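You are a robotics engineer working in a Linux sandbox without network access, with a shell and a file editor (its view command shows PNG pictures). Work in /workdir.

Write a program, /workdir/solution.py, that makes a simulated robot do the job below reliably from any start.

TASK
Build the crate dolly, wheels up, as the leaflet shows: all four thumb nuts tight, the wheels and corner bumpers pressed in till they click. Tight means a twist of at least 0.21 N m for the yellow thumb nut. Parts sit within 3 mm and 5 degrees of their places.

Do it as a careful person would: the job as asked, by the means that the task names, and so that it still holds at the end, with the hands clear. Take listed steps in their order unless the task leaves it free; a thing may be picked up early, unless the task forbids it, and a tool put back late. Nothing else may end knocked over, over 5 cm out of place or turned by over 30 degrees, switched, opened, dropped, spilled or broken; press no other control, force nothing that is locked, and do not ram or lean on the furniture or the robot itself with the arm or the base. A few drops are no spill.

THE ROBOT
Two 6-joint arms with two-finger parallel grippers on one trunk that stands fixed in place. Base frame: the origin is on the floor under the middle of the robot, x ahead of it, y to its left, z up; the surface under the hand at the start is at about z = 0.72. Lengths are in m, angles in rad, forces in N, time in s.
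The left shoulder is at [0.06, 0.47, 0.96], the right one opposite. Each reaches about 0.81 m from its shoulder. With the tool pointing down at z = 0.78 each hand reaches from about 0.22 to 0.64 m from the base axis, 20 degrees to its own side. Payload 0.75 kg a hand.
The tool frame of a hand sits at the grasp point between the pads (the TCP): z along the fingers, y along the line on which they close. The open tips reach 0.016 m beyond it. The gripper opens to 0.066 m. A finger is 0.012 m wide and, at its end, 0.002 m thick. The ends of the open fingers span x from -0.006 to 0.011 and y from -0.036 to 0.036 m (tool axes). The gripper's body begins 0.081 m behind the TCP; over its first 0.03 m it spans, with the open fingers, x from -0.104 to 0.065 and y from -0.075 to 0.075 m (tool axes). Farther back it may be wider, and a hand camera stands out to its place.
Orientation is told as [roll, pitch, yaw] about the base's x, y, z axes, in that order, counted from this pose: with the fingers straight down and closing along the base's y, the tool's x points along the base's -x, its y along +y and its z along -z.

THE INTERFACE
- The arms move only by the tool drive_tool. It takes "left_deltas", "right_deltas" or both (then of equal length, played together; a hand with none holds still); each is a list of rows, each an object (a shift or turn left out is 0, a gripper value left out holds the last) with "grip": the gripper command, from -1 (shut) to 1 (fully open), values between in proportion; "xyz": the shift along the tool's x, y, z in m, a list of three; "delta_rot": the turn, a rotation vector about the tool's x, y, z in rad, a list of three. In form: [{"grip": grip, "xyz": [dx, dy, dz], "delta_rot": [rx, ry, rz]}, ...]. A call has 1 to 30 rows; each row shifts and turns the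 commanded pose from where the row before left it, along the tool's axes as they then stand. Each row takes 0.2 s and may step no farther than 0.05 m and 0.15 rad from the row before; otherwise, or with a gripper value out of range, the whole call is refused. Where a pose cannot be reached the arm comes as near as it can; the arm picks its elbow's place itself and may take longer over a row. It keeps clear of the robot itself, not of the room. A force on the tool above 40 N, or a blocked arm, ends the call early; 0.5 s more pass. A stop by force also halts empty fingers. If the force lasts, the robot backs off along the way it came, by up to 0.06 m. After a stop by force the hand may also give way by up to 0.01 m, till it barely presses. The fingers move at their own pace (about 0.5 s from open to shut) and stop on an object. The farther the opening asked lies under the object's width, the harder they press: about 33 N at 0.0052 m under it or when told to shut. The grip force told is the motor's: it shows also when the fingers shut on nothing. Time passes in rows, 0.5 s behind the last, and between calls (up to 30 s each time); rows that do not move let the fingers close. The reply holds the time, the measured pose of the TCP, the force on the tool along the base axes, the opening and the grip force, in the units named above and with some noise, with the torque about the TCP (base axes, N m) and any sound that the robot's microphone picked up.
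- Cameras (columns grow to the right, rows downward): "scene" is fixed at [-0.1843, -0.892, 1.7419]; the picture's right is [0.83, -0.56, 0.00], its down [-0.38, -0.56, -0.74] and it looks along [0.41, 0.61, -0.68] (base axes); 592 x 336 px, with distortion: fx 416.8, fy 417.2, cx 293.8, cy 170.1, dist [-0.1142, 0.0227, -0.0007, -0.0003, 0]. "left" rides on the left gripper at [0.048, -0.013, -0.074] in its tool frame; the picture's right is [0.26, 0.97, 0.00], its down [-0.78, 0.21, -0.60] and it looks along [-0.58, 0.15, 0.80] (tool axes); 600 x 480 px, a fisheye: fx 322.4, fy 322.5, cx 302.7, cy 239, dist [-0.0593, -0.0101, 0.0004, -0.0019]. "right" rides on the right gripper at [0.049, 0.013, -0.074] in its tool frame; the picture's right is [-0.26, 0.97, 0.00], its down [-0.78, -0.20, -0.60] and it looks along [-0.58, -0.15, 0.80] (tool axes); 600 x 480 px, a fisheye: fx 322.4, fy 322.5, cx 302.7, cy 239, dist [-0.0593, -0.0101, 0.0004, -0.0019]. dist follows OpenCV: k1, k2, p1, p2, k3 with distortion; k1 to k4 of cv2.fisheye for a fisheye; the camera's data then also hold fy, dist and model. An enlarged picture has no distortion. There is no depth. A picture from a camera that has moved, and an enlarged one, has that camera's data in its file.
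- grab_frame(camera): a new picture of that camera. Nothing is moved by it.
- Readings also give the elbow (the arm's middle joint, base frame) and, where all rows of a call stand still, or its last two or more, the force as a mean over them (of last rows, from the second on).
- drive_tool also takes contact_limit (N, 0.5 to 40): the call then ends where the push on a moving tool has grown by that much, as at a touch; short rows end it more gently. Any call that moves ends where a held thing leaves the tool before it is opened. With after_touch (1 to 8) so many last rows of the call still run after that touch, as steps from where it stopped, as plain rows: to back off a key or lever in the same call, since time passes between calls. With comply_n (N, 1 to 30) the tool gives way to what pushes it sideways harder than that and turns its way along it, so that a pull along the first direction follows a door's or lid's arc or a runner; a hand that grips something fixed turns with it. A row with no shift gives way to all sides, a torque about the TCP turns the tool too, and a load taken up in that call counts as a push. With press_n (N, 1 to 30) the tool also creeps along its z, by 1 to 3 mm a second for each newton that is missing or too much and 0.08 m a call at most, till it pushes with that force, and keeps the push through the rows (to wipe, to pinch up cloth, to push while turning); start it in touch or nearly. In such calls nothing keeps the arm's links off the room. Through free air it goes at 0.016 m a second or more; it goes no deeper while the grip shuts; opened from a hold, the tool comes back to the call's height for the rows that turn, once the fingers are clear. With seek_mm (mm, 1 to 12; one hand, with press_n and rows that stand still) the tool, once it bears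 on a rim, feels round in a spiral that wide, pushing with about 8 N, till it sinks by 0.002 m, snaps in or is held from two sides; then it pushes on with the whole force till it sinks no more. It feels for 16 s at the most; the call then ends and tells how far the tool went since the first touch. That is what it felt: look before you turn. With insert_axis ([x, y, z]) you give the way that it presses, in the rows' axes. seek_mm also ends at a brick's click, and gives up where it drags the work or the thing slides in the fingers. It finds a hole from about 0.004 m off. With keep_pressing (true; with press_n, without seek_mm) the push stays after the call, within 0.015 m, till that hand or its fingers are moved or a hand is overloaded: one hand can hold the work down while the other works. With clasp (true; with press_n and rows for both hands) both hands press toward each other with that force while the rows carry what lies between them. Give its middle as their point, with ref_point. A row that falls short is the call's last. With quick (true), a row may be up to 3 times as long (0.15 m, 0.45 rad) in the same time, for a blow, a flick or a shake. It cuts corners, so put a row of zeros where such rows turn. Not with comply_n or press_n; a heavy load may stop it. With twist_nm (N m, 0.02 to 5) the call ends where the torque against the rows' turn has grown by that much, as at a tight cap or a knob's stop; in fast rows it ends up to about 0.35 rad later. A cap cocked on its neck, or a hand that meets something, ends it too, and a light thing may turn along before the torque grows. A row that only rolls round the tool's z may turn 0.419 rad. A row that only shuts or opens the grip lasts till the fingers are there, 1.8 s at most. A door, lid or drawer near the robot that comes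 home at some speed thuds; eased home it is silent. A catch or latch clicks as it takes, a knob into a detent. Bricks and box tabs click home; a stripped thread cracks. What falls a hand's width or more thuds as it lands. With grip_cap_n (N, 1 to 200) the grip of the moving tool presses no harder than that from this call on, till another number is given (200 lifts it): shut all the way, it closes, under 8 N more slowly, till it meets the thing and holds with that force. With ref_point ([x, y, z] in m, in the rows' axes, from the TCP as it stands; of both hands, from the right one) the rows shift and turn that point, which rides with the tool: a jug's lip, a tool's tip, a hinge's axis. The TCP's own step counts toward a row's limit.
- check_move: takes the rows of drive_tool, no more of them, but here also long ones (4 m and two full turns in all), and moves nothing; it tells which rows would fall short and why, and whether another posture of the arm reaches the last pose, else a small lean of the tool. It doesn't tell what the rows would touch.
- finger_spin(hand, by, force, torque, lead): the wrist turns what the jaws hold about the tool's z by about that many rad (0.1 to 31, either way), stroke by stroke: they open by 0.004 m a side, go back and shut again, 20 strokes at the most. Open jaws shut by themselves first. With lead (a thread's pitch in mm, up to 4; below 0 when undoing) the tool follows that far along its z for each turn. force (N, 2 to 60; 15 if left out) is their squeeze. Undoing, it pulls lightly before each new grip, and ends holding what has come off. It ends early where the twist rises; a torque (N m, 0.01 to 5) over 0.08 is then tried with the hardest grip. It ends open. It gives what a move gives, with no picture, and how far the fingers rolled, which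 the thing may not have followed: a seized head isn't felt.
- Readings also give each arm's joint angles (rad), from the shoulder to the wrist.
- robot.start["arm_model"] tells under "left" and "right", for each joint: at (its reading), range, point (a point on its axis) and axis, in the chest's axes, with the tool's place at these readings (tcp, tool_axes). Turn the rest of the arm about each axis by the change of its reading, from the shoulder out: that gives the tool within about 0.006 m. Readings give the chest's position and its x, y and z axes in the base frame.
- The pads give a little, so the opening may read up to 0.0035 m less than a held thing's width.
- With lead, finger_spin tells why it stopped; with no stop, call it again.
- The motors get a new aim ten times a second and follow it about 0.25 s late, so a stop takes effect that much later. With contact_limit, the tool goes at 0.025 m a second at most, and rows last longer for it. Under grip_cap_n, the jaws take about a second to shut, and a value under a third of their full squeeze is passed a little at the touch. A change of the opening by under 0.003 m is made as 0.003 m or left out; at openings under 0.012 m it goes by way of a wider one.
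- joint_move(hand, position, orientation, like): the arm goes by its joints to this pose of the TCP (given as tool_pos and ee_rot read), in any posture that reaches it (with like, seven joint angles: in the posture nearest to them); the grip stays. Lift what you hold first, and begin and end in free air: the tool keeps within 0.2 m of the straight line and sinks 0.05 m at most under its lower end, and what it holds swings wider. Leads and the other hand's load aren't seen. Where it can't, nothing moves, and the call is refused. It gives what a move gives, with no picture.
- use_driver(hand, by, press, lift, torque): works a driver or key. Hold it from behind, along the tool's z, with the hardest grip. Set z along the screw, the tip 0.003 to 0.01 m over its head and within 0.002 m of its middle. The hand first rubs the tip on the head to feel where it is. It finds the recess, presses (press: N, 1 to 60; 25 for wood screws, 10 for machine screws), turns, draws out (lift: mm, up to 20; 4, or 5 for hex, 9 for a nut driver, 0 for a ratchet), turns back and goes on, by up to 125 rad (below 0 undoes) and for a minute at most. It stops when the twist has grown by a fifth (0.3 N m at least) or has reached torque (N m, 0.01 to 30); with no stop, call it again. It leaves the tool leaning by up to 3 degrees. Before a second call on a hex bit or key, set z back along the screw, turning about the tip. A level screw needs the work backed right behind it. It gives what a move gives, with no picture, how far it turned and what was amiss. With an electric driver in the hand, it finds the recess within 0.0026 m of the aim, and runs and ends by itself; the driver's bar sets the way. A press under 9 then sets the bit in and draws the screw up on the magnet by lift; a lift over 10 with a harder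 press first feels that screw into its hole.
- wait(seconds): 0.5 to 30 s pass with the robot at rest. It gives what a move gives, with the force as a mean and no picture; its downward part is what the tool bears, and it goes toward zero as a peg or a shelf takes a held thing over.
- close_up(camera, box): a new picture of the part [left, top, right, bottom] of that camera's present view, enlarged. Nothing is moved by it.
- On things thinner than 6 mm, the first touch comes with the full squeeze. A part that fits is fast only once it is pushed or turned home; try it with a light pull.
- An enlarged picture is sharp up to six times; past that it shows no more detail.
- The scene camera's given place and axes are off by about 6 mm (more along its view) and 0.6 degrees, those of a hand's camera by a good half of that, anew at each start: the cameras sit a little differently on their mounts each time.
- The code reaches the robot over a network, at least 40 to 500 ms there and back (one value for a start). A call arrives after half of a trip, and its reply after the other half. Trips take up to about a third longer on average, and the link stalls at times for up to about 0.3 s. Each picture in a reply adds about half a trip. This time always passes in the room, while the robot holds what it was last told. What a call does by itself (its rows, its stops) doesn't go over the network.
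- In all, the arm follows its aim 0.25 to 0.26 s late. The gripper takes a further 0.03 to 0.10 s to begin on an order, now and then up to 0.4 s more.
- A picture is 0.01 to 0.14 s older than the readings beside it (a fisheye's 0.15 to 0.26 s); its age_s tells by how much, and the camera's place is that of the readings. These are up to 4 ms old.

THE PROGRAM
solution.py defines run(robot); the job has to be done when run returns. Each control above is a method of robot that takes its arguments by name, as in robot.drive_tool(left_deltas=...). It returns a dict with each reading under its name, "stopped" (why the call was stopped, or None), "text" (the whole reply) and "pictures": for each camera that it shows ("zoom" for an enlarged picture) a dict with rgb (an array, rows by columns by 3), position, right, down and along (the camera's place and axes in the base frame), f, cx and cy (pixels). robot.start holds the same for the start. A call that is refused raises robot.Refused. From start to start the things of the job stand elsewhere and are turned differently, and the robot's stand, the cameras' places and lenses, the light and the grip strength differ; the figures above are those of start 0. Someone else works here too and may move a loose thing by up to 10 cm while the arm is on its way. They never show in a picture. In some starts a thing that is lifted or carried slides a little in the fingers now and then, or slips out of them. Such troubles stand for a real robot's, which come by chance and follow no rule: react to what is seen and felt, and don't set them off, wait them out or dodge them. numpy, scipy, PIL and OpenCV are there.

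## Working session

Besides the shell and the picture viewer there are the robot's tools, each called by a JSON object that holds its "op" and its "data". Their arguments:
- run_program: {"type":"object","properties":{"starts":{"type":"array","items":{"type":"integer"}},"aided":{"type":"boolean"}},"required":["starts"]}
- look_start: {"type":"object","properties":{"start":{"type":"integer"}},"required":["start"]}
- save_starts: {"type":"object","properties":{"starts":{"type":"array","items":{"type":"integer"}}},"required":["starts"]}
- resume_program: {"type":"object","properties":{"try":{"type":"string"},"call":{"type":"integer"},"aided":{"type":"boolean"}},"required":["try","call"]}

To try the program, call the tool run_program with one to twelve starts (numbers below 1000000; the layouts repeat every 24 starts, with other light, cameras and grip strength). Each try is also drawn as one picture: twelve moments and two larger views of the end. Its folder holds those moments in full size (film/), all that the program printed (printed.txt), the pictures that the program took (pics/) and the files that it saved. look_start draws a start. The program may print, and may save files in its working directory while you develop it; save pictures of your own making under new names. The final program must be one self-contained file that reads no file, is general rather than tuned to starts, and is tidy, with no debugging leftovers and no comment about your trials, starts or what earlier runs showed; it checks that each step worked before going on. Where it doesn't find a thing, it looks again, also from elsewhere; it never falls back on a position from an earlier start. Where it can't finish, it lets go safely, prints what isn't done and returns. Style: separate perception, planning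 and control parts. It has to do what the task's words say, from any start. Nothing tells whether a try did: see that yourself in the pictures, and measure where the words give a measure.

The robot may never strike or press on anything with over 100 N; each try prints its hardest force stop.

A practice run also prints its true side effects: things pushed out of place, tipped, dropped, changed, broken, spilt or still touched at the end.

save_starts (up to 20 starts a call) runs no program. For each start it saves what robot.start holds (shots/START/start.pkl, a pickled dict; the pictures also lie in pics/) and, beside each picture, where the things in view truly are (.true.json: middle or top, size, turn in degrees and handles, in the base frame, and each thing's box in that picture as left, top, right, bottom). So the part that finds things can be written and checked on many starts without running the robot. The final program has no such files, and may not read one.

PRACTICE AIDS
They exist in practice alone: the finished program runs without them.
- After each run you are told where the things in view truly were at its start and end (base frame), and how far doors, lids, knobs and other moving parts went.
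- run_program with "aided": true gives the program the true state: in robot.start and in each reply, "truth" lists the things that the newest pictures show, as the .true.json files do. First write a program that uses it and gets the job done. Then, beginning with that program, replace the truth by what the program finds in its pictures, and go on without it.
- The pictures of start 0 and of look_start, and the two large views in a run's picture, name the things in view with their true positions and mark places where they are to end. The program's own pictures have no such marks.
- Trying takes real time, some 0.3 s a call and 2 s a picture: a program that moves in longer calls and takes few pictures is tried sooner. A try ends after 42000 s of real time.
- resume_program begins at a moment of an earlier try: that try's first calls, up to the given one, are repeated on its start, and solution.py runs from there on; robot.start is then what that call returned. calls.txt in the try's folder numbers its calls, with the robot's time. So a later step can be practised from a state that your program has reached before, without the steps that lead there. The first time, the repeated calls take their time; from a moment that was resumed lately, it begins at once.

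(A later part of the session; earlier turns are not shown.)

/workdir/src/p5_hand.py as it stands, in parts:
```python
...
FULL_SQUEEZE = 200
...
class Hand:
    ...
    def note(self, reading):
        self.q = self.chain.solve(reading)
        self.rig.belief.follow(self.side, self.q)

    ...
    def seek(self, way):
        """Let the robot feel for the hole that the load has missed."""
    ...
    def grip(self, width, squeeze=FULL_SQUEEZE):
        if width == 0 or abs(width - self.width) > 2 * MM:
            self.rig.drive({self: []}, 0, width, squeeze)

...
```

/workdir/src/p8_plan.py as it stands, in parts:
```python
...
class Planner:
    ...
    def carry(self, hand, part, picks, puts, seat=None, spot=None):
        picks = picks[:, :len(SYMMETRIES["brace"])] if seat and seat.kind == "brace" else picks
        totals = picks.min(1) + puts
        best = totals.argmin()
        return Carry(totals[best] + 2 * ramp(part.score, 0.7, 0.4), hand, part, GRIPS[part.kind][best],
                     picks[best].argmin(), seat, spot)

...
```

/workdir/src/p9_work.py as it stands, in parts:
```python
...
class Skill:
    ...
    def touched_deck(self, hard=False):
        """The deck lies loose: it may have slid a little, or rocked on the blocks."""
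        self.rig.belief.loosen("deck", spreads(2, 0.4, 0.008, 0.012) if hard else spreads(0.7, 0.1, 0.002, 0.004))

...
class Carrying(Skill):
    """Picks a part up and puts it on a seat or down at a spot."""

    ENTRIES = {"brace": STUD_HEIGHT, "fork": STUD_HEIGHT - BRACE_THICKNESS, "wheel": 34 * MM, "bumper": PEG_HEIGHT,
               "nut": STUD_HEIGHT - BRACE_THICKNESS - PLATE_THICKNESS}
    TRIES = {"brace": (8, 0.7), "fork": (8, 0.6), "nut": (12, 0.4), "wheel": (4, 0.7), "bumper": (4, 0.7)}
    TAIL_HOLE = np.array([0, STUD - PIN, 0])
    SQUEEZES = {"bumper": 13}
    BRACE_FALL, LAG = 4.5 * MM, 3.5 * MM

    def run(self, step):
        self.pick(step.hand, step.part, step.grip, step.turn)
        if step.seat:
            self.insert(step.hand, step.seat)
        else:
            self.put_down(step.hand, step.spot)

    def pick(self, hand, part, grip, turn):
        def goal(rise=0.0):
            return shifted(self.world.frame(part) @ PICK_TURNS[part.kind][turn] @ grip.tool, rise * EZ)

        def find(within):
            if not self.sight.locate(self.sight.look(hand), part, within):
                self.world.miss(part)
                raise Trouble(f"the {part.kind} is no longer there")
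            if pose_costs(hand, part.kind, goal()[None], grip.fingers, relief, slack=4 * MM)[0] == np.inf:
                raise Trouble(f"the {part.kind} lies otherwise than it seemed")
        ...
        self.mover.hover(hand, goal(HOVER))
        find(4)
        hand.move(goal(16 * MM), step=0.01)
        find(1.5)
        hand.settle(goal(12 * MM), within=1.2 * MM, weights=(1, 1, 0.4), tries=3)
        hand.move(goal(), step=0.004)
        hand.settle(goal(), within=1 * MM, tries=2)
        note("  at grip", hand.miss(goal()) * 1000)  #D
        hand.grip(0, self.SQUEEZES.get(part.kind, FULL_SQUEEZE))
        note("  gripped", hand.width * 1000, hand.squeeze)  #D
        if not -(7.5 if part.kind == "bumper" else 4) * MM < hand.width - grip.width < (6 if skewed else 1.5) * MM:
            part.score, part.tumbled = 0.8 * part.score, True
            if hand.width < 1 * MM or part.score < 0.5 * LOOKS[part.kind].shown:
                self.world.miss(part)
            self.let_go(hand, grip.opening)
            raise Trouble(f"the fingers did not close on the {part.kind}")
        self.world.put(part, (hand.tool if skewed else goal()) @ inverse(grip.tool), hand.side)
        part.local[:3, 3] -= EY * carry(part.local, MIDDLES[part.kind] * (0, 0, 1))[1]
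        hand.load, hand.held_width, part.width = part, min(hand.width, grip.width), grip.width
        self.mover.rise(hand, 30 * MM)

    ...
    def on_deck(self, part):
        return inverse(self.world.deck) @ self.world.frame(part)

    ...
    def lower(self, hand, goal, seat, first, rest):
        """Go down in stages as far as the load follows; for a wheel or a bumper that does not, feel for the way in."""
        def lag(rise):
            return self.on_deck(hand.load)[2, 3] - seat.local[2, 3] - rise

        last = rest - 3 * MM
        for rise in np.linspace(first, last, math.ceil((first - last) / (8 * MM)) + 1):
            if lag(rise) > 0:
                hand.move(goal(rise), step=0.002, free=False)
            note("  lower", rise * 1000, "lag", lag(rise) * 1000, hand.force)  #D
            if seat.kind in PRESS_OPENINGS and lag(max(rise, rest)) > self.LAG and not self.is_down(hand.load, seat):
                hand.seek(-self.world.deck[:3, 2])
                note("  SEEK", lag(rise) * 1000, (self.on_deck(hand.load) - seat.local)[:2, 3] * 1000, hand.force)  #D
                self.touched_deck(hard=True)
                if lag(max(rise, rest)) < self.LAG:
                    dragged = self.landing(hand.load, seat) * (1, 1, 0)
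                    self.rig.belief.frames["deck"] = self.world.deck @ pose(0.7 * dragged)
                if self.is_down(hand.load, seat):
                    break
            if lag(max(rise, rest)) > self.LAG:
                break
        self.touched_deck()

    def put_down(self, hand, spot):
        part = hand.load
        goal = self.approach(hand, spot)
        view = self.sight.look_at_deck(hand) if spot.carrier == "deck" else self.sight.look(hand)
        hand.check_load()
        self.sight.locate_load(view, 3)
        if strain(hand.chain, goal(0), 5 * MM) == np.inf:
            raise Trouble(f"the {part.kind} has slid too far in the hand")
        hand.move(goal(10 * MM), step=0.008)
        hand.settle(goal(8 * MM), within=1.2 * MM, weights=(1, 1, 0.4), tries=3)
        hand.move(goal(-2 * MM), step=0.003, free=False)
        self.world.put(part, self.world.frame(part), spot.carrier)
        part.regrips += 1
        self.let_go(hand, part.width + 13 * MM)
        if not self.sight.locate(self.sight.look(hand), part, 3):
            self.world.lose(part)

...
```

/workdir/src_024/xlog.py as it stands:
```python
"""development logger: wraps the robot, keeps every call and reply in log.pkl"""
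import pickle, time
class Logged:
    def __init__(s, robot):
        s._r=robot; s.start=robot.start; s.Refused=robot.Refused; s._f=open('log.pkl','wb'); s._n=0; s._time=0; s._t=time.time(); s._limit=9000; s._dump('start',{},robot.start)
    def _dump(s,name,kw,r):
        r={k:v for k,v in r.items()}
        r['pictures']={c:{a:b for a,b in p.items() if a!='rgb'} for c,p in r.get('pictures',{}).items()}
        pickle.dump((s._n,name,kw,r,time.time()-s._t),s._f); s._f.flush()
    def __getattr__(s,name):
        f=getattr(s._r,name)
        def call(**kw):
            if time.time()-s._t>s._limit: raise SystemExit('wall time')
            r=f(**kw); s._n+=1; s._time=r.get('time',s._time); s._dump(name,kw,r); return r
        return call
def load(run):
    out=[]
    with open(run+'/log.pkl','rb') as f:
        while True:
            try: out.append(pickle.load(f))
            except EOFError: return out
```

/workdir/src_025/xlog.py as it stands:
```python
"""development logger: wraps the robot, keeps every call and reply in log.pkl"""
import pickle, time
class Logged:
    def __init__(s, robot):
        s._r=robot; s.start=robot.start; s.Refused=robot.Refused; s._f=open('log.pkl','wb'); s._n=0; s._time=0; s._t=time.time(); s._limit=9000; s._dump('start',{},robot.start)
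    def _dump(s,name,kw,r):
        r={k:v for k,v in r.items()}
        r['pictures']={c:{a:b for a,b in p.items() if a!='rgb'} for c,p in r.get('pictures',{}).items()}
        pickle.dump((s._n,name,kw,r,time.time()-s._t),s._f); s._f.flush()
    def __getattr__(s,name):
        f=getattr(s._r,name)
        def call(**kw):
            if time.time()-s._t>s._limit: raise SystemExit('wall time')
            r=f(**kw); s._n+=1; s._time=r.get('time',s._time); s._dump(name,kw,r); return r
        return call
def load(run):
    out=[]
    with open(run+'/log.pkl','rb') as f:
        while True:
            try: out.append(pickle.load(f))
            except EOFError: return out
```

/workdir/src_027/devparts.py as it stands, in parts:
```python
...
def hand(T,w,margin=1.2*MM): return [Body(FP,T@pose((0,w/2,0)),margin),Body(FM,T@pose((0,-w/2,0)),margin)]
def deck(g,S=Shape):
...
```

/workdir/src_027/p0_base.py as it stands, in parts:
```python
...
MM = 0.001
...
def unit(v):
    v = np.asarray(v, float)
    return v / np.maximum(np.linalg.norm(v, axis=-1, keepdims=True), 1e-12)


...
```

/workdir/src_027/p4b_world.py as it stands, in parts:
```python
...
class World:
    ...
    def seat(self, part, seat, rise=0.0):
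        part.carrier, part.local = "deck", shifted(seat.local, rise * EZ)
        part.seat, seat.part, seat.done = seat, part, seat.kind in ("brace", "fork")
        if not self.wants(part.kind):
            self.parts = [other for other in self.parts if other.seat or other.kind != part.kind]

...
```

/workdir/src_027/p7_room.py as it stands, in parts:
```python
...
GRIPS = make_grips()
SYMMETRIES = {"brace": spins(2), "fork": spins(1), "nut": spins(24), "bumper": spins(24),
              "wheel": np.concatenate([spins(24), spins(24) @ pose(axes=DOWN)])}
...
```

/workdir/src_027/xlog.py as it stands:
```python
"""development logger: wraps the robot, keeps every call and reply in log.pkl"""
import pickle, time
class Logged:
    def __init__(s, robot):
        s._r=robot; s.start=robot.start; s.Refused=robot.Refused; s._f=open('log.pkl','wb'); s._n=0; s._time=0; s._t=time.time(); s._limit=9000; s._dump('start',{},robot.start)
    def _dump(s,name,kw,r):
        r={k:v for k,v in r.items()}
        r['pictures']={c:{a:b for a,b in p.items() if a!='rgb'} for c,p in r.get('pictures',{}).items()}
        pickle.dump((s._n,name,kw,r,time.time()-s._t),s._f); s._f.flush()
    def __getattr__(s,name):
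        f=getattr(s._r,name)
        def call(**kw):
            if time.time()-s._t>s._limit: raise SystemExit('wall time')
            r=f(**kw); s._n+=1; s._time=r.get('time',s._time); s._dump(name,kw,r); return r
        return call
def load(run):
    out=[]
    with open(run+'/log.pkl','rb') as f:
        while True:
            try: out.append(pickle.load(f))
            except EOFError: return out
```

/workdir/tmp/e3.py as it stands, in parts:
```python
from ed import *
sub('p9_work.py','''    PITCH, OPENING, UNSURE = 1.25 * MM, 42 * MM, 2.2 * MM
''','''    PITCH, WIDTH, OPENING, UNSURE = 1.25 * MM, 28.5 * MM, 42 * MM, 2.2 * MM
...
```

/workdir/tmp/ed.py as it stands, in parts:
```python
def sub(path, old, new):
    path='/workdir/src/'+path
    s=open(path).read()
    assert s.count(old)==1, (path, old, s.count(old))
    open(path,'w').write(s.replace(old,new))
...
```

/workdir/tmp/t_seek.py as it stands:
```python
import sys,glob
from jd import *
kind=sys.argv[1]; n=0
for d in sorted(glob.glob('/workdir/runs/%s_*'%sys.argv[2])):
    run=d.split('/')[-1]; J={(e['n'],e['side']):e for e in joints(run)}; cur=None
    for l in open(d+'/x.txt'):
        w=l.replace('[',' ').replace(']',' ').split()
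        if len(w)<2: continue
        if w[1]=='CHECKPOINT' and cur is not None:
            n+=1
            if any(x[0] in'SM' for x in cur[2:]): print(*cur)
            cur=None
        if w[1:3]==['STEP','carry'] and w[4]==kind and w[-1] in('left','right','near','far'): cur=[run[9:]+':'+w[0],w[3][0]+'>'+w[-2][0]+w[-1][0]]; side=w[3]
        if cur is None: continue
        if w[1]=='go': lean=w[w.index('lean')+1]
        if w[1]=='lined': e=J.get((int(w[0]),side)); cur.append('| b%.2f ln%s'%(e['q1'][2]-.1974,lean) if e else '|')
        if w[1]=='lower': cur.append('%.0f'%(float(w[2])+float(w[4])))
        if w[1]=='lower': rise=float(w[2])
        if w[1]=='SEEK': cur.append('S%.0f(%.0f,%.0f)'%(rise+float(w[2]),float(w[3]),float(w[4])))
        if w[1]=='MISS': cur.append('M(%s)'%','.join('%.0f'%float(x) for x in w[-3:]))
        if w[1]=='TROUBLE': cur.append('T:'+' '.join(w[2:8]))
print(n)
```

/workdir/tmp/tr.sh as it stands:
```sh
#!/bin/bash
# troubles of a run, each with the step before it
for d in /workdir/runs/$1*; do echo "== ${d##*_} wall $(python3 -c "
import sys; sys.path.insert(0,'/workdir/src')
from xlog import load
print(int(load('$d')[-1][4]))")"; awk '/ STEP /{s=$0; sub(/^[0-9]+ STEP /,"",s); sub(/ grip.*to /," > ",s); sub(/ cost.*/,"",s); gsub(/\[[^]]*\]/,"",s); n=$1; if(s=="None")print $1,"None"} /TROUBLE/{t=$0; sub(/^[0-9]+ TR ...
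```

```bash
cd /workdir/tmp; python3 t_seek.py bumper '033'; echo; python3 t_seek.py bumper '02[56]'; bash tr.sh 033 2>/dev/null | head -60
```

```text
112:1056 r>fr | b0.92 ln3 12 S2(1,1)
112:1092 l>fl | b0.89 ln10 13 S5(0,2) T:the bumper has slid too far
112:1226 l>nl | b1.24 ln12 11 S1(-0,-0)
115:1199 l>fl | b0.66 ln30 14 S7(2,-4) M(-3,3,28) T:the bumper has slid too far
115:1239 l>fl | b0.66 ln30 11 S4(1,-1) M(-4,5,14) | b0.90 ln30 14 S4(-0,2) M(-2,3,25) | b1.12 ln30 14 S2(3,-4) T:the bumper has slid too far
115:1298 l>fl | b0.81 ln44 14 S3(1,-5) T:the bumper has slid too far
115:1402 r>nr | b1.57 ln24 13 S4(-0,-2) M(-1,-2,27) | b1.60 ln24 10 9 S4(0,4) T:the bumper has slid too far
115:1443 l>nl | b1.21 ln45 12 S10(2,-2) 10 S1(3,-0) T:the bumper has slid too far
115:1500 r>nr | b1.45 ln45 12 S2(0,-2) M(-1,-3,23) | b1.42 ln45 12 S7(-2,3) 4 3 T:the bumper has slid too far
115:1594 l>nl | b1.22 ln45 12 S-1(1,2)
120:1001 l>fl | b0.94 ln2 12 S1(1,1)
120:1034 r>fr | b0.99 ln2 11 S0(1,1)
120:1143 r>nr | b1.47 ln12 12 S-0(1,1)
121:1053 r>fr | b1.21 ln2 13 S6(1,0) M(-0,2,12) | b1.21 ln2 11 S5(-1,0) T:the bumper has slid too far
121:1093 r>fr | b1.14 ln10 13 S12(2,1) M(2,3,13) | b1.12 ln10 13 S13(-0,0) M(-1,2,13) | b1.09 ln10 8 3 2
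125:1272 r>fr | b0.76 ln30 14 S7(1,7) 7 S1(-2,1) T:the bumper has slid too far
125:1412 r>nr | b1.34 ln45 14 S3(0,-8) M(1,-4,25) | b1.32 ln45 14 S8(-1,6) 7 T:the bumper has slid too far
127:1198 l>nl | b1.24 ln12 12 S-1(1,-0)
128:1016 r>fr | b0.97 ln2 13 S-0(2,-1)
129:1003 l>fl | b0.91 ln2 14 S2(-3,4)
58

100:1024 r>fr | b0.81 ln2 | 12 S1(-1,-2) 1 1
102:1032 r>fr | b1.17 ln10 14 S14(-1,0) M(-2,2,14) | b1.19 ln10 12 S13(0,1) M(-1,4,12) | b1.19 ln10 11 10 S0(-0,-2) -0
102:1161 l>nl | b0.87 ln0 12 S1(0,0) 1 0
102:1196 r>nr | b1.46 ln12 11 S4(0,-0) 4 4 T:the near right bumper is not
102:1224 r>nr | b1.68 ln0 12 S5(2,2) 5 4 M(0,0,26) | b2.01 ln0 8 2 0
103:1107 l>fl | b0.61 ln9 12 S3(1,-0) 3 2
104:1144 l>fl | b0.70 ln24 15 S15(2,-1) M(3,-3,14) | b0.74 ln24 7 2 2
105:966 l>fl | b0.91 ln2 14 S2(-4,3) 2 2
105:1112 r>nr | b1.46 ln12 12 S3(-0,1) 9 S3(0,1) 5
106:1125 r>fr | b1.13 ln3 14 S15(0,0) M(1,3,13) | b1.14 ln3 9 3 0
106:1173 l>fl | b0.49 ln37 14 S3(4,-1) 6
106:1275 l>nl | b0.81 ln8 11 S1(0,0) 1 1
107:1115 r>nr | b1.70 ln0 12 S3(1,0) 3 2
107:1153 l>nl | b1.58 ln8 13 S12(2,-3) M(2,-3,12) | b1.58 ln8 10 5 1
96:979 l>fl | b0.97 ln2 13 S2(-2,1) 2 2
96:1018 r>fr | b0.92 ln2 13 S13(0,0) M(1,1,14) | b0.95 ln2 11 S2(-1,0) 2 1
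97:1017 l>fl | b0.79 ln2 13 S13(2,-1) M(2,-2,13) | b0.78 ln2 12 S1(-4,2) 1 0
97:1070 r>fr | b1.05 ln2 12 S13(2,1) M(2,0,12) | b1.07 ln2 12 S1(-2,-1) 1 0
99:1131 r>fr | b0.99 ln2 10 9 S-0(1,-1) -0
99:1241 r>nr | b1.50 ln8 11 S0(0,-1) 0 0
108:1145 r>fr | b0.90 ln2 12 S3(-2,-2) 5 1
108:1190 l>fl | b0.61 ln3 11 S1(1,-0) 1 1
108:1285 r>nr | b1.60 ln23 12 S2(0,-0) 2 2
109:958 r>fr | b1.38 ln2 13 S13(0,-0) M(-0,1,12) | b1.38 ln2 12 S12(-0,0) M(0,2,12) | b1.38 ln2 12 S0(1,-0) 0 0
109:1085 l>nl | b0.70 ln12 11 S6(2,-1) 7 S7(2,-2) T:the deck is not where it
109:1124 l>nl | b1.08 ln0 13 S2(-0,0) 2 1
110:1136 l>fl | b0.48 ln10 12 S19(2,1) M(-6,5,18) | b0.39 ln10 12 S3(3,-2) 7 S3(4,-3) 20 S30(11,-6) T:the bumper has slid too far
110:1185 r>fr | b0.41 ln15 14 S2(-3,-3) 4 3
110:1226 l>fl | b0.54 ln23 13 S9(1,-2) 9 S5(-1,1) 6 M(0,1,6) | b0.71 ln23 4 3 2
110:1340 r>nr | b1.28 ln45 14 S7(-0,2) 7 S7(-3,-0) T:the bumper has slid too far
110:1399 r>nr | b1.33 ln45 14 S13(1,1) M(2,-0,14) | b1.34 ln45 14 S14(0,2) M(1,1,14) | b1.34 ln45 14 S14(0,-0) M(0,1,13) | b1.31 ln45 13 S10(-0,-1) 2 2
111:1025 l>fl | b0.79 ln11 12 S12(2,-1) M(0,-2,12) | b0.81 ln11 12 S12(1,-0) M(-0,-1,12) | b0.80 ln11 11 S11(0,-1) M(-2,-2,12) | b0.80 ln11 11 S-0(-5,5) -0 -0
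111:1127 r>nr | b1.34 ln0 11 S0(0,0) 0 0
111:1166 l>nl | b1.58 ln45 13 S13(2,-0) M(2,-0,14) | b1.59 ln45 14 S15(0,-1) M(0,-2,15) | b1.59 ln45 14 S14(2,-1) M(2,-1,14) | b1.60 ln45 6 2 2
113:1052 r>fr | b0.95 ln2 13 S1(-1,0) 1 1
113:1162 r>nr | b1.47 ln12 12 S12(1,-1) M(2,-1,12) | b1.48 ln12 9 4 0
114:1219 r>fr | b0.81 ln30 13 S2(-4,-6) 2 4
115:1268 r>fr | b0.67 ln11 12 S3(1,-1) 3 1
115:1315 l>fl | b0.47 ln23 13 S2(0,-1) 2 1
115:1437 r>nr | b1.64 ln24 11 S1(0,-1) 1 0
116:986 r>fr | b0.97 ln2 11 S2(2,-0) 2 2
116:1054 l>nl | b1.63 ln0 13 S13(-1,1) M(-2,0,12) | b1.69 ln0 9 3 1
117:1312 r>nr | b1.73 ln24 14 S14(1,0) M(1,2,14) | b1.72 ln24 13 S14(-1,2) M(-0,2,14) | b1.73 ln24 14 S14(1,-1) M(1,-0,14) | b1.72 ln24 13 S13(0,0) M(0,1,14) T:the near right bumper does not
117:1374 r>nr | b1.50 ln0 13 S1(0,1) 1 1
118:1250 r>fr | b0.72 ln2 13 S1(1,-0) 1 2
118:1319 r>nr | b1.74 ln8 12 S2(-1,-1) 2 1
118:1353 l>nl | b1.22 ln8 12 S0(1,0) 0 0
119:1002 r>fr | b0.60 ln3 14 S13(0,-2) M(-0,-2,13) | b0.61 ln3 15 S15(0,0) M(-2,0,14) | b0.60 ln3 14 S14(2,1) M(2,2,14) | b0.56 ln3 14 S17(2,-0) M(2,2,16) T:the far right bumper does not
119:1115 r>fr | b0.71 ln10 13 S6(-0,-1) 2 1
103
== start112 wall 4077
87-91 carry right fork  > ('mat', array()) | the fork is no longer there 
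91 SEARCH fork 0
1092-1117 carry left bumper  > far left | the bumper has slid too far in the hand 
1121 SEARCH bumper 0
== start115 wall 4291
36 SEARCH nut 0
56 SEARCH nut 0
327 SEARCH nut 1
1199-1230 carry left bumper  > far left | the bumper has slid too far in the hand 
1239-1287 carry left bumper  > far left | the bumper has slid too far in the hand 
1298-1324 carry left bumper  > far left | the bumper has slid too far in the hand 
1402-1435 carry right bumper  > near right | the bumper has slid too far in the hand 
1443-1469 carry left bumper  > near left | the bumper has slid too far in the hand 
1500-1532 carry right bumper  > near right | the bumper has slid too far in the hand 
== start120 wall 3608
218-221 carry left nut  > near left | the nut lies otherwise than it seemed 
== start121 wall 4129
136-139 carry right fork  > far right | the fork is no longer there 
139 SEARCH fork 0
1053-1086 carry right bumper  > far right | the bumper has slid too far in the hand 
1090 SEARCH bumper 0
== start122 wall 3640
36 SEARCH wheel 0
188-192 carry right fork  > far right | the fork is no longer there 
192 SEARCH fork 0
195-208 carry right fork  > far right | S:the held thing left the tool; the comman
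208 SEARCH fork 0
== start123 wall 4629
153-183 Shift(station=(-0.094, -0.022), pitc | S:the held thing left the tool; the comman
== start124 wall 4130
61-148 carry left brace  > far | the far brace does not go on 
1061-1066 carry left wheel  > near left | the wheel is no longer there 
1066 SEARCH wheel 0
== start125 wall 4963
36 SEARCH nut 0
221-235 carry right fork  > far right | S:the held thing left the tool; the comman
235 SEARCH fork 0
305-313 Nudge(cost=np.float64(7.0), hand=<p1 | the arm cannot go there 
313 SEARCH fork 0
326 SEARCH fork 0
888-967 fasten right nut far right | S:the force on the tool passed its limit a
1272-1302 carry right bumper  > far right | the bumper has slid too far in the hand 
1412-1445 carry right bumper  > near right | the bumper has slid too far in the hand 
== start126 wall 4224
923-934 carry left wheel  > near left | S:the held thing left the tool; the comman
934 SEARCH wheel 0
1091-1120 Shift(station=(0.04, 0.0), pitch=8) | S:the held thing left the tool; the comman
== start127 wall 4028
146-150 carry left brace  > far | the brace is no longer there 
150 SEARCH brace 0
212-225 carry left fork  > far left | S:the held thing left the tool; the comman
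225 SEARCH fork 0
864-895 carry right wheel  > far right | the wheel has slid too far in the hand 
== start128 wall 4128
== start129 wall 3600
```

```bash
cd /workdir; grep -n -i "squeez\|squash\|held_width" src/p*.py | grep -v "^src/p5\|^src/p9"; grep -h "gripped" runs/033_start115/x.txt | tail -10; grep -h "gripped" runs/026_start115/x.txt | tail -4; cat src/p6_sight.py
```

```text
src/p1b_kit.py:136:def squashed_bumper_shape(share):
src/p1b_kit.py:143:    """A part between jaws that are this far apart: they squash a bumper along its y."""
src/p1b_kit.py:145:        return squashed_bumper_shape(round(float(np.interp(jaws, (30 * MM, 35.5 * MM), (0.86, 1))), 2))
1248   gripped 33.90 11.50
1308   gripped 33.60 11.90
1341   gripped 33.90 11.90
1412   gripped 33.60 11.70
1454   gripped 33.90 12.40
1489   gripped 33.90 12.00
1509   gripped 33.60 11.80
1549   gripped 33.60 12.00
1585   gripped 33.60 12.30
1604   gripped 33.60 11.70
1280   gripped 31.60 27.60
1327   gripped 31.40 26.70
1402   gripped 31.90 28.50
1450   gripped 31.90 28.20
from p0_base import *
from p1b_kit import *
from p3_view import *
from p4b_world import *
from p5_hand import *
# ======================================================================
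# Perception: finding the deck and the parts
# ======================================================================

TABLE_LOW, TABLE_HIGH = np.array([0.225, -0.74]), np.array([0.80, 0.68])
SCATTER = MAT_HALF + (0.075, 0.23)


def table_grid(cell, low=TABLE_LOW, high=TABLE_HIGH):
    xs, ys = np.meshgrid(np.arange(low[0], high[0], cell), np.arange(low[1], high[1], cell), indexing="ij")
    return np.stack([xs, ys, np.full_like(xs, MAT_TOP)], -1)


def rectangles(votes, grid, half, rim, yaws):
    """For each yaw: the best match and its pose, for a rectangle with votes for it inside and against it on its rim."""
    cell, reach = grid[1, 0, 0] - grid[0, 0, 0], math.hypot(*half) + 2 * rim
    around = table_grid(cell, (-reach, -reach), (reach + cell / 2,) * 2)
    for yaw in yaws:
        beyond = (np.abs(around @ about_z(yaw * DEG))[..., :2] - half).max(-1)
        pattern = np.where(beyond < 0, 1, np.where(beyond < rim, -1, 0)).astype(np.float32)
        match = cv2.filter2D(np.float32(votes), -1, pattern / np.abs(pattern).sum(), borderType=cv2.BORDER_CONSTANT)
        yield match.max(), pose(grid.reshape(-1, 3)[match.argmax()], about_z(yaw * DEG))


def best_of(scored):
    return max(scored, key=lambda item: item[0], default=(0.0, None))


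def find_deck(views):
    """The pose of the blue rectangle of the deck's size."""
    grid = table_grid(5 * MM, TABLE_LOW - 0.08) + DECK_THICKNESS * EZ
    votes, voters = np.zeros(grid.shape[:2]), np.zeros(grid.shape[:2])
    for view in views:
        pixels = view.project(grid)
        blue = view.sample(view.colour("blue"), pixels)
        seen = view.sees(grid.reshape(-1, 3)).reshape(blue.shape)
        seen &= (blue > 0.5) | (view.sample(view.tone, pixels).mean(2) > 4.2)
        votes += seen * (2 * blue - 1)
        voters += seen
    return best_of(rectangles(votes / np.maximum(voters, 1), grid, DECK_HALF, 0.035, range(-45, 46, 3)))[1]


def resting(kind, tilts, turns, period=2 * math.pi, axis=EY):
    """Poses of a part that lies on the plane z = 0 with its middle over the origin."""
    points = SHAPES[kind].edges[:, :3]
    middle = (points.min(0) + points.max(0)) / 2
    poses = []
    for tilt in tilts:
        for yaw in np.arange(turns) * period / turns:
            axes = about_z(yaw) @ turn(axis * tilt * DEG)
            poses.append(pose(np.r_[-(axes @ middle)[:2], -(points @ axes[2]).min()], axes))
    return poses


class Looks:
    """How to find one kind of part: its colour, the size and height of that patch, and the ways it may lie."""

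    def __init__(self, colour, size, height, least, shown, reach=0.0, level=(), leaning=(), fallen=()):
        self.colour, self.size, self.height, self.least, self.shown = colour, size, height, least, shown
        self.level, self.leaning, self.fallen = level, leaning, fallen
        self.shifts = table_grid(3.6 * MM, (-reach, -reach), (reach + MM,) * 2).reshape(-1, 3) * (1, 1, 0)


LOOKS = {
    "brace": Looks("light", 0.02, 0.010, 0.9, 0.45),
    "fork": Looks("brass", 0.018, 0.012, 0.25, 0.38, 0.036, resting("fork", [0], 36),
                  fallen=resting("fork", [25, -25, 65, -65, 90, -90], 24)
                  + resting("fork", [-32, -15, 15, 147], 24, axis=EX)),
    "nut": Looks("yellow", 0.013, 0.014, 0.3, 0.45, 0.011, resting("nut", [0], 1), resting("nut", [36], 12),
                 resting("nut", [90], 10)),
    "wheel": Looks("red", 0.015, 0.027, 0.1, 0.45, 0.018,
                   resting("wheel", [0], 1) + resting("wheel", [90], 12, math.pi), resting("wheel", [30], 10)),
    "bumper": Looks("dark", 0.016, 0.013, 0.7, 0.6, 0.011, resting("bumper", [0], 1), resting("bumper", [15], 8),
                    resting("bumper", [90], 10)),
}
FACES = {"nut": ((NUT_HEIGHT, 6 * MM), np.arange(6.2, 11.5, 0.4) * MM),
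         "bumper": ((BUMPER_HEIGHT, 0.0), np.arange(4, 10, 0.4) * MM)}
HINTED = {"brace": 0.2, "bumper": 0.42}
SWINGS = {"brace": 0.08 * np.arange(1, 5), "fork": 0.2 * np.arange(1, 5)}


def is_overturned(view, kind, frame):
    """Whether a level nut or bumper shows its other face than this pose has it; only the underside bears a ring."""
    if kind not in FACES or abs(frame[2, 2]) < 0.9 or distance(frame[:3, 3], view.eye) > 0.24:
        return False
    (top, underside), radii = FACES[kind]
    upright = frame[2, 2] > 0
    points = carry(frame, [circle(radius, top if upright else underside, 32) for radius in radii])
    tone = view.sample(view.tone, view.project(points)).mean(2)
    tone = (tone + np.roll(tone, 1, axis=1) + np.roll(tone, -1, axis=1)) / 3
    steps = np.abs(tone[4:] - tone[:-4]).max(0)[view.sees(points[-1])]
    return len(steps) > 12 and (np.median(steps) > 0.08) == upright


def dark_holes(view, frame, slides=np.zeros(1)):
    """For a brace that is slid so far along its length: how much darker than their rims its four holes are."""
    middles = (slides[:, None] + (-PIN, -STUD, STUD, PIN)).reshape(-1, 1, 1) * EY + BRACE_THICKNESS * EZ
    inner, outer = (view.sample(view.tone, view.project(carry(frame, middles + circle(radius, 0, 8)))).mean(2)
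                    for radius in (2 * MM, 7.5 * MM))
    return (np.clip(outer.min(1) - inner.mean(1), 0, 0.6) * view.sees(carry(frame, middles[:, 0]))).reshape(-1, 4)


def slide_to_holes(view, frame):
    """How far along its length a brace at this pose has to slide for its holes to lie on dark spots."""
    slides = np.arange(-70, 71) * MM
    return slides[np.argmax(dark_holes(view, frame, slides).sum(1) - 0.25 * ramp(np.abs(slides), 0, 10 * MM))]


def spreads(along, up, lean, yaw):
    return np.array([along * MM, along * MM, up * MM, lean, lean, yaw])


class Sight:
    """Takes pictures with the hands and keeps the belief and the world up to date with them."""

    PLAIN, SHOWN, FAINT, GONE = 0.43, 0.36, 0.29, 0.2
    RANGE, FOCUS = 0.36, 0.06

    def __init__(self, rig, world):
        self.rig, self.belief, self.world = rig, rig.belief, world
        self.calibrated = set()
        self.gains = {camera: white_balance(picture) for camera, picture in rig.robot.start["pictures"].items()}
        for side, hand in rig.hands.items():
            view = View(rig.robot.start["pictures"][side])
            hand.given_mount = hand.mount = inverse(read_pose(rig.robot.start, side)) @ view.frame

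    def grab(self, camera, picture=None):
        return View(picture or self.rig.robot.grab_frame(camera=camera)["pictures"][camera], self.gains[camera])

    def take(self, hand, picture=None):
        view = self.grab(hand.side, picture)
        hand.note(view.frame @ inverse(hand.given_mount))
        self.place(hand, view)
        return view

    def place(self, hand, view):
        tool = hand.tool
        view.frame, view.hand = tool @ hand.mount, hand
        view.blockers = [*finger_bodies(tool, hand.width + 0.5 * MM, 2.5 * MM), TRUNK]

    def calibrate(self, view):
        """Find how the camera sits on its mount from where it shows the fingers."""
        hand = view.hand
        view.frame, view.blockers = hand.mount, []
        fit = fit_bodies(view, finger_bodies(np.eye(4), hand.width, -0.3 * MM), hand.mount[:3, 3],
                         spreads(3, 3, 0.004, 0.004))
        note("calibrate", hand.side, fit.support, fit.twist * 1000)  #D
        if fit.support > self.SHOWN:
            hand.mount = inverse(fit.motion) @ hand.mount
            self.calibrated.add(hand.side)
        self.place(hand, view)

    def fit_carrier(self, view, name, doubt):
        seated = [part for part in self.world.parts if part.seat] if name == "deck" else []
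        bodies = [self.world.body(name), *(self.world.body(part, weight=0.4) for part in seated)]
        pivot = view.hand.tool[:3, 3]
        spread = np.linalg.cholesky(self.belief.spread(view.hand.side, name, pivot, doubt))
        return fit_bodies(view, bodies, pivot, spread, self.world.bodies(2.5 * MM, without=(name, *seated)))

    def anchor(self, view, name, doubt=3):
        """Fit the mat or the deck, and learn from it where it and the hand are."""
        hand, fit = view.hand, self.fit_carrier(view, name, doubt)
        if fit.count < 40 or fit.support < self.SHOWN:
            note("  anchor", name, "FAILED", fit.support, fit.count) if fit.count >= 40 else None  #D
            return False
        used = self.belief.learn(hand.side, name, fit)  #D
        #R self.belief.learn(hand.side, name, fit)
        note("  anchor", name, fit.support, fit.count, fit.twist * 1000, "doubt %d" % used if used else "")  #D
        self.place(hand, view)
        return True

    def look(self, hand):
        view = self.take(hand)
        if hand.side not in self.calibrated and not hand.load:
            self.calibrate(view)
        view.shows_deck, view.shows_mat = self.anchor(view, "deck"), self.anchor(view, "mat")
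        return view

    def look_at_deck(self, hand):
        """A look that must find the deck, even if it has been pushed a little."""
        view = self.look(hand)
        if not view.shows_deck:
            self.belief.loosen("deck", spreads(4, 1, 0.01, 0.03))
            if not self.anchor(view, "deck", doubt=8):
                self.world.deck_found = False
                raise Trouble("the deck is not where it was")
        return view

    def regain_deck(self, view, guess):
        """Fit the deck from a rough guess; if it does not show plainly there, the belief stays as it was."""
        frame, covariance = self.world.deck, self.belief.covariance.copy()
        self.belief.place("deck", guess, spreads(14, 2.5, 0.02, 0.1))
        for _ in range(2):
            fit = self.fit_carrier(view, "deck", 0)
            self.belief.place("deck", fit.motion @ self.world.deck, spreads(5, 2, 0.015, 0.03))
        note("  regain", fit.support, fit.count, twist_between(frame, self.world.deck) * 1000)  #D
        if fit.support > self.PLAIN and fit.count > 300:
            return self.anchor(view, "deck")
        self.belief.frames["deck"], self.belief.covariance = frame, covariance
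        return False

    def refit(self, view, part, spread, frame=None):
        """The part's pose near the given or the known one, and the share of its outline that bears it out."""
        frame = self.world.frame(part) if frame is None else frame
        fit = fit_bodies(view, [Body(part.shape, frame)], carry(frame, MIDDLES[part.kind]), spread,
                         self.world.bodies(without=(part,)))
        note("  refit", part.kind, fit.support, fit.count, fit.twist * 1000)  #D
        show(view, part.kind, [Body(part.shape, fit.motion @ frame)], self.world.bodies(without=(part,)))  #D
        return fit.motion @ frame, fit.support * (fit.count > 15)

    def on_level_ground(self, kind, frame):
        points = carry(frame, PART_POINTS[kind])
        return np.ptp(self.world.ground(points)) < 1 * MM and not self.world.over_deck(points).any()

    def levelled(self, kind, frame):
        """The pose, put right if the part lies almost level on level ground."""
        for way in (EZ, -EZ, unit(frame[:3, 2] * (1, 1, 0)))[:3 if kind == "wheel" else 2]:
            if angle_between(frame[:3, 2], way) < 0.1:
                lean = turn_vector(turn_onto(frame[:3, 2], way))
                frame = twisted(frame, np.r_[0, 0, 0, lean], carry(frame, MIDDLES[kind]))
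                gap = carry(frame, SHAPES[kind].edges[:, :3])[:, 2].min() - self.world.ground(frame[:3, 3])
                return shifted(frame, -gap * EZ) if abs(gap) < 5 * MM else frame
        return frame

    def right_way_up(self, view, kind, frame, support, others):
        """The pose that was fitted, or that of the part turned over if the view shows it so."""
        if support < self.PLAIN or not is_overturned(view, kind, frame):
            return frame
        note("  OVERTURNED", kind, frame[:3, 3] * 1000, frame[2, 2])  #D
        frame = self.levelled(kind, frame @ pose((0, 0, FACES[kind][0][0]), DOWN))
        return self.rated(view, kind, frame, others, spreads(4, 2, 0.03, 0.03))[1]

    def refit_level(self, view, part, within):
        frame = self.world.frame(part)
        frame = self.levelled(part.kind, frame) if part.carrier == "mat" else frame
        return self.refit(view, part, spreads(within, 0.4 * within + 0.5, 0.01, 0.015 * within), frame)

    def refit_brace(self, view, part, within):
        """Its long edges fit even if it has slid along them or leans a little, so its holes are looked for too."""
        frame, support = self.refit_level(view, part, within)
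        slide = slide_to_holes(view, frame)
        if abs(slide) < 5 * MM and not part.tumbled:
            return frame, support
        spread = np.kron(np.eye(2), frame[:3, :3]) * (2 * MM, 4 * MM, 2 * MM, 0.02, 0.08, 0.02)
        return self.refit(view, part, spread, frame @ pose(slide * EY))

    def locate(self, view, part, within):
        """Refit a loose part that the hand is to take; False if it is not there."""
        frame = self.world.frame(part)
        if part.kind == "brace":
            frame, support = self.refit_brace(view, part, within)
        elif self.on_level_ground(part.kind, frame):
            frame, support = self.refit_level(view, part, within)
        else:
            frame, support = self.refit(view, part, spreads(within, 0.5 * within + 0.5, 0.03 * within, 0.015 * within))
        if part.tumbled:
            frame = self.right_way_up(view, part.kind, frame, support, self.world.bodies(without=(part,)))
        if support > self.FAINT:
            self.world.put(part, frame)
        return support > self.FAINT

    def locate_load(self, view, within):
        """Refit the part in the hand, which can only have slid or swung between the pads; False if it does not show.

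        A nut's size tells its distance too poorly to correct that by a little.
        """
        part, tool = view.hand.load, view.hand.tool
        part.jaws = view.hand.width

        def fitted(within, swing=0.0, fixed_depth=False):
            frame = twisted(self.world.frame(part), np.r_[0, 0, 0, swing * tool[:3, 1]], carry(tool, PADS))
            middle, spread = carry(frame, MIDDLES[part.kind]), np.zeros((6, 6))
            ray = unit(middle - view.eye)
            spread[:3, :3] = tool[:3, :3] * np.array([within, 0.6, within]) * MM
            spread[3:, 3:] = tool[:3, :3] * np.array([0.015, 0.025 * within, 0.012])
            spread[:3, 3:] = np.cross(spread[3:, 3:].T, middle - tool[:3, 3]).T
            spread[:3] -= 0.87 * fixed_depth * np.outer(ray, ray @ spread[:3])
            frame, support = self.refit(view, part, spread, frame)
            return support - 0.08 * (swing != 0), frame

        support, frame = fitted(within, fixed_depth=part.kind == "nut" and within < 3)
        if support < self.PLAIN:
            swings = SWINGS.get(part.kind, 0.25 * np.arange(1, 6))
            support, frame = best_of([(support + 0.02, frame), fitted(3 * within),
                                      *(fitted(3, swing) for swing in (*swings, *-swings))])
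        if support > self.FAINT:
            self.world.put(part, frame, view.hand.side)
        return support > self.FAINT

    def share_seen(self, view, kind, frame, others):
        """How much of a part at this pose nothing hides."""
        return view.sees(carry(frame, SHAPES[kind].outline(carry(inverse(frame), view.eye))[0][::5]), others).mean()

    def from_above(self, view, kind, others=()):
        """A grid over the table, the cells that are seen, and how far each stands out in this kind's colour."""
        looks, cell = LOOKS[kind], 4 * MM
        middle = np.clip(view.eye[:2], TABLE_LOW, TABLE_HIGH)
        grid = table_grid(cell, np.maximum(TABLE_LOW - 0.04, middle - 0.36), np.minimum(TABLE_HIGH, middle + 0.36))
        grid[..., 2] = self.world.ground(grid) + looks.height
        seen = view.sees(grid.reshape(-1, 3), others).reshape(grid.shape[:2]).astype(np.float32)
        colour = view.sample(view.colour(looks.colour), view.project(grid))
        inner, outer = (cv2.GaussianBlur(colour * seen, (0, 0), size) / (cv2.GaussianBlur(seen, (0, 0), size) + 1e-3)
                        for size in (0.5 * looks.size / cell, 1.8 * looks.size / cell))
        return grid, seen, (inner - outer) * seen

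    def patches(self, view, kind):
        """Places on the table that stand out in the colour of this kind of part."""
        grid, _, contrast = self.from_above(view, kind)
        peaks = (contrast > LOOKS[kind].least) & (contrast >= cv2.dilate(contrast, np.ones((9, 9), np.uint8)))
        peaks &= self.in_scatter(grid)
        return grid[peaks][np.argsort(-contrast[peaks])]

    def in_scatter(self, points):
        """Whether a part may have got to these points; further out stand the table's other things."""
        x, y, _ = np.moveaxis(carry(inverse(self.world.mat), points), -1, 0)
        return (x < SCATTER[0]) & (np.abs(y) < SCATTER[1]) & (points[..., 0] > TABLE_LOW[0])

    def bars(self, view):
        """The poses of bars of a brace's size that are light, or that hide the blue of the deck."""
        grid, seen, contrast = self.from_above(view, "brace", self.world.bodies(5 * MM, without=("deck",)))
        hides_deck = (0.6 - view.sample(view.colour("blue"), view.project(grid))) * seen * self.world.over_deck(grid)
        for votes, count in ((np.clip(contrast, -0.5, 0.5), 3), (hides_deck, 1)):
            for _ in range(count):
                bars = sorted(rectangles(votes, grid, BRACE_HALF, 0.012, range(0, 180, 3)), key=lambda bar: -bar[0])
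                yield from (shifted(frame, -4 * MM * EZ) for _, frame in bars[:2])
                votes = votes * (np.abs(carry(inverse(bars[0][1]), grid)[..., 0]) > BRACE_HALF[0])

    def find_brace(self, view):
        """The score and the pose of the bar that is most like a brace; only its holes make that sure."""
        def fitted(frame):
            spread = np.kron(np.eye(2), frame[:3, :3]) * (6 * MM, 20 * MM, 6 * MM, 0.05, 0.2, 0.03)
            return self.rated(view, "brace", frame, self.world.bodies(), spread)

        fits = [fitted(frame) for frame in self.bars(view)]
        slides = [(frame, slide_to_holes(view, frame)) for _, frame in fits]
        fits += [fitted(frame @ pose(slide * EY)) for frame, slide in slides if abs(slide) > 5 * MM]
        return best_of((score * (0.3, 0.7, 1, 1, 1)[(dark_holes(view, frame) > 0.08).sum()], frame)
                       for score, frame in fits)

    def rated(self, view, kind, frame, others, spread, search=True):
        """The score and the pose of the best fit near this pose."""
        fit = fit_bodies(view, [Body(SHAPES[kind], frame)], carry(frame, MIDDLES[kind]), spread, others, search)
        return fit.support * min(1, 1.3 * self.share_seen(view, kind, fit.motion @ frame, others)), fit.motion @ frame

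    def best_pose(self, view, kind, ground, rests, others):
        """The best fit of a part that lies near this point in one of these ways."""
        shifts, trials = LOOKS[kind].shifts, []
        for rest in rests:
            frame = shifted(rest, ground)
            outline = Outline(view, [Body(SHAPES[kind], frame)], spacing=5.0)
            if len(outline) > 10:
                outline.thin_out(70, np.random.default_rng(0))
                moves = view.project(outline.points[:, None] + shifts) - outline.pixels[:, None]
                scores = outline.scores(moves.astype(np.float32), 4)
                trials.append((scores.max(), shifted(frame, shifts[scores.argmax()])))
        frames = [frame for _, frame in sorted(trials, key=lambda trial: -trial[0])[:3]]
        tight, wide = spreads(3.2, 1.5, 0.03, 0.1), spreads(3.2, 4, 0.12, 0.1)
        return best_of(self.rated(view, kind, frame, others, tight if self.on_level_ground(kind, frame) else wide,
                                  search=False) for frame in frames)

    def identify(self, view, kind, point, without, thorough):
        """The score and the pose of a part of this kind near the point: on the ground, or on top of something."""
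        looks, world = LOOKS[kind], self.world
        others = [body for body in world.bodies(without=without) if distance(body.frame[:2, 3], point[:2]) < 0.3]
        at_edge = world.over_mat(point, 0.03) and not world.over_mat(point, -0.03)
        ways = [(looks.level, 0.0), (looks.leaning, 0.03), (looks.fallen, 0.07)][:3 if thorough else 1 + at_edge]
        best = (0.0, None)
        for lift in (0, 10, 26)[:3 if thorough and world.over_deck(point) else 1]:
            ground = point + (view.eye - point) * lift * MM / (view.eye - point)[2] - looks.height * EZ
            for rests, handicap in ways:
                if best[0] < looks.shown + 0.25 and (handicap == 0 or best[0] > 0.1):
                    score, frame = self.best_pose(view, kind, ground, rests, others)
                    best = best_of([best, (score - handicap - 0.002 * lift, frame)])
        score, frame = best
        return score, self.right_way_up(view, kind, frame, score, others) if kind in world.dropped else frame

    def recheck(self, view, part):
        """Refit a loose part that should be in plain view, and forget it if it is not there."""
        frame = self.world.frame(part)
        if distance(frame[:3, 3], view.eye) > 0.8 * self.RANGE or not (view.shows_deck or view.shows_mat):
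            return
        share = self.share_seen(view, part.kind, frame, self.world.bodies(without=(part,)))
        if share > 0.75:
            frame, support = self.refit(view, part, spreads(4, 1.5, 0.02, 0.04))
            if support < self.GONE:
                note("FORGET", part.kind, frame[:3, 3] * 1000)  #D
                self.world.forget(part)
            elif support * share > 0.85 * part.score:
                self.world.put(part, frame)
                part.score = max(part.score, support * share)

    def admit(self, kind, score, frame):
        """Add a part that was found, unless a surer one is in that place, or the hand has twice found none there."""
        def clashes(other):
            return (world.is_at(other, kind, frame) or world.body(other).distance(carry(frame, CORES[kind])).min() < 0
                    or Body(part.shape, frame).distance(carry(world.frame(other), CORES[other.kind])).min() < 0)

        world = self.world
        part = next((old for old in world.absent if old not in world.parts and world.is_at(old, kind, frame)),
                    Part(kind, "mat", frame))
        if part.absences >= 2:
            return
        part.score = score
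        world.put(part, frame)
        part.tumbled = kind in world.dropped
        seats = [seat for seat in world.seats
                 if part.carrier == "deck" and seat.kind == kind and not seat.part and seat.holds(part.local)]
        rivals = [other for other in (world.loose() if seats else world.parts) if not other.held and clashes(other)]
        if any(other.seat or other.score - LOOKS[other.kind].shown > score - LOOKS[kind].shown for other in rivals):
            return
        world.parts = [other for other in world.parts if other not in rivals] + [part]
        note("ADMIT", kind, score, frame[:3, 3] * 1000, "tilt %.0f" % (angle_between(frame[:3, 2], EZ) / DEG), [seat.name for seat in seats])  #D
        for seat in seats:
            world.seat(part, seat, max(0, seat.misfit(part.local)[1]) * (kind == "nut"))

    def scan_seats(self, view, kind):
        """Admit the parts that sit unknown on their seats."""
        for seat in self.world.seats:
            frame = self.world.deck @ seat.local
            if seat.kind == kind and not seat.part and distance(frame[:3, 3], view.eye) < 0.8 * self.RANGE:
                score, frame = best_of(self.rated(view, kind, shifted(frame, rise * EZ), self.world.bodies(),
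                                                  spreads(1, 2, 0.015, 0.015)) for rise in {0.0, UNFASTENED[kind]})
                if score > LOOKS[kind].shown:
                    self.admit(kind, score, frame)

    def sightings(self, view, kind, focus):
        """The places, the scores and the poses of what may be loose parts of this kind that are not surely known."""
        world = self.world
        if kind == "brace":
            score, frame = self.find_brace(view)
            yield frame[:3, 3], score, frame
            return
        for point in self.patches(view, kind):
            unsure = [part for part in world.loose() if part.score < LOOKS[part.kind].shown + 0.12]
            known = [world.body(part, 5 * MM if focus is None or part.kind == kind else -1 * MM)
                     for part in world.parts if part not in unsure]
            if kind == "bumper":
                known.append(Body(SHAPES["fixtures"], world.mat, 8 * MM))
            if distance(point, view.eye) < self.RANGE and view.sees(point[None], known)[0]:
                thorough = focus is not None and (kind != "fork" or distance(point[:2], focus[:2]) < self.FOCUS)
                yield (point, *self.identify(view, kind, point, unsure, thorough))

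    def is_on_table(self, kind, frame):
        lowest = carry(inverse(self.world.mat) @ frame, PART_POINTS[kind])[:, 2].min()
        return self.in_scatter(frame[:3, 3] - 0.01 * EX) and lowest > -MAT_THICKNESS - 7 * MM

    def scan(self, view, kinds=KINDS[1:], focus=None):
        """Bring the list of parts up to date with a view; gives the places that are worth a closer look.

        With a focus, the point that is looked at, the parts may lie in any way and on their seats.
        """
        doubtful = []
        for part in self.world.loose():
            self.recheck(view, part)
        for kind in filter(self.world.wants, kinds):
            if focus is not None:
                self.scan_seats(view, kind)
            for point, score, frame in self.sightings(view, kind, focus):
                if score > LOOKS[kind].shown and self.world.wants(kind) and self.is_on_table(kind, frame):
                    self.admit(kind, score, frame)
                elif score >= HINTED.get(kind, -1):
                    doubtful.append(point)
        return doubtful

    def place_deck_and_mat(self, pictures):
        """A first guess from the start's pictures; the braces are first looked for on the mat's blocks."""
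        views = [self.take(hand, pictures[side]) for side, hand in self.rig.hands.items()]
        deck = find_deck([*views, self.grab("scene", pictures["scene"])])
        self.belief.place("deck", deck, spreads(15, 0.3, 0.001, 0.04))
        self.belief.place("mat", deck @ inverse(DECK_HOME), spreads(3, 0.3, 0.0005, 0.005))
        self.belief.tie("mat", "deck", (1, 1, 0, 0, 0, 1))
        for side in (1, -1):
            self.world.parts.append(Part("brace", "mat", pose((BLOCK_X, side * BRACE_HOME, BLOCK_HEIGHT)), 0.6))
```

```bash
cd /workdir/tmp; cat ed.py; cat > e1.py <<'EOF'
from ed import *
sub('p9_work.py','''        hand.grip(0, self.SQUEEZES.get(part.kind, FULL_SQUEEZE))
        note("  gripped", hand.width * 1000, hand.squeeze)  #D
        if not -(7.5 if part.kind == "bumper" else 4) * MM < hand.width - grip.width < (6 if skewed else 1.5) * MM:
''','''        squeeze, give = self.softness(part)
        hand.grip(0, squeeze)
        note("  gripped", hand.width * 1000, hand.squeeze)  #D
        if not -4 * MM - give < hand.width - grip.width < (6 if skewed else 1.5) * MM:
''')
sub('p9_work.py','''        hand.load, hand.held_width, part.width = part, min(hand.width, grip.width), grip.width
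''','''        hand.load, hand.held_width, part.width = part, min(hand.width, grip.width - give), grip.width
''')
sub('p9_work.py','''    SQUEEZES = {"bumper": 13}
''','')
sub('p9_work.py','''    def pick(self, hand, part, grip, turn):
''','''    def softness(self, part):
        """The squeeze under which a part keeps its shape, and how far it gives under the full one."""
        return (13, 4 * MM) if part.kind == "bumper" else (FULL_SQUEEZE, 0.0)

    def pick(self, hand, part, grip, turn):
''')
sub('p9_work.py','''                hand.seek(-self.world.deck[:3, 2])
                note("  SEEK", lag(rise) * 1000, (self.on_deck(hand.load) - seat.local)[:2, 3] * 1000, hand.force)  #D
                self.touched_deck(hard=True)
''','''                self.feel_for_hole(hand)
                note("  SEEK", lag(rise) * 1000, (self.on_deck(hand.load) - seat.local)[:2, 3] * 1000, hand.force)  #D
''')
sub('p9_work.py','''    def put_down(self, hand, spot):
''','''    def feel_for_hole(self, hand):
        """For this even a soft load is held hard, or it would swing between the pads."""
        squeeze, give = self.softness(hand.load)
        if give:
            hand.grip(0)
        hand.seek(-self.world.deck[:3, 2])
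        self.touched_deck(hard=True)
        if give:
            hand.grip(0, squeeze)

    def put_down(self, hand, spot):
''')
EOF
python3 e1.py; cd ../src; python3 -c "
from p8_plan import *
import numpy as np
g=GRIPS['bumper'][0]
out=unit(np.array([1.,1]))
for k in (3,15):
    S=SYMMETRIES['bumper'][k]
    cam=carry(S@g.tool,np.array([.048,0,-.074]))
    print(k,'cost',0.8*(1+S[:2,0]@out),'cam outward',cam[:2]@out)
"
```

```text
def sub(path, old, new):
    path='/workdir/src/'+path
    s=open(path).read()
    assert s.count(old)==1, (path, old, s.count(old))
    open(path,'w').write(s.replace(old,new))
def between(path, a, b, new):
    path='/workdir/src/'+path
    s=open(path).read()
    assert s.count(a)==1, (path, a, s.count(a))
    i=s.index(a); j=s.index(b,i+1) if b else len(s)
    open(path,'w').write(s[:i]+new+s[j:])
3 cost 1.6 cam outward -0.043
15 cost 8.881784197001253e-17 cam outward 0.043
```

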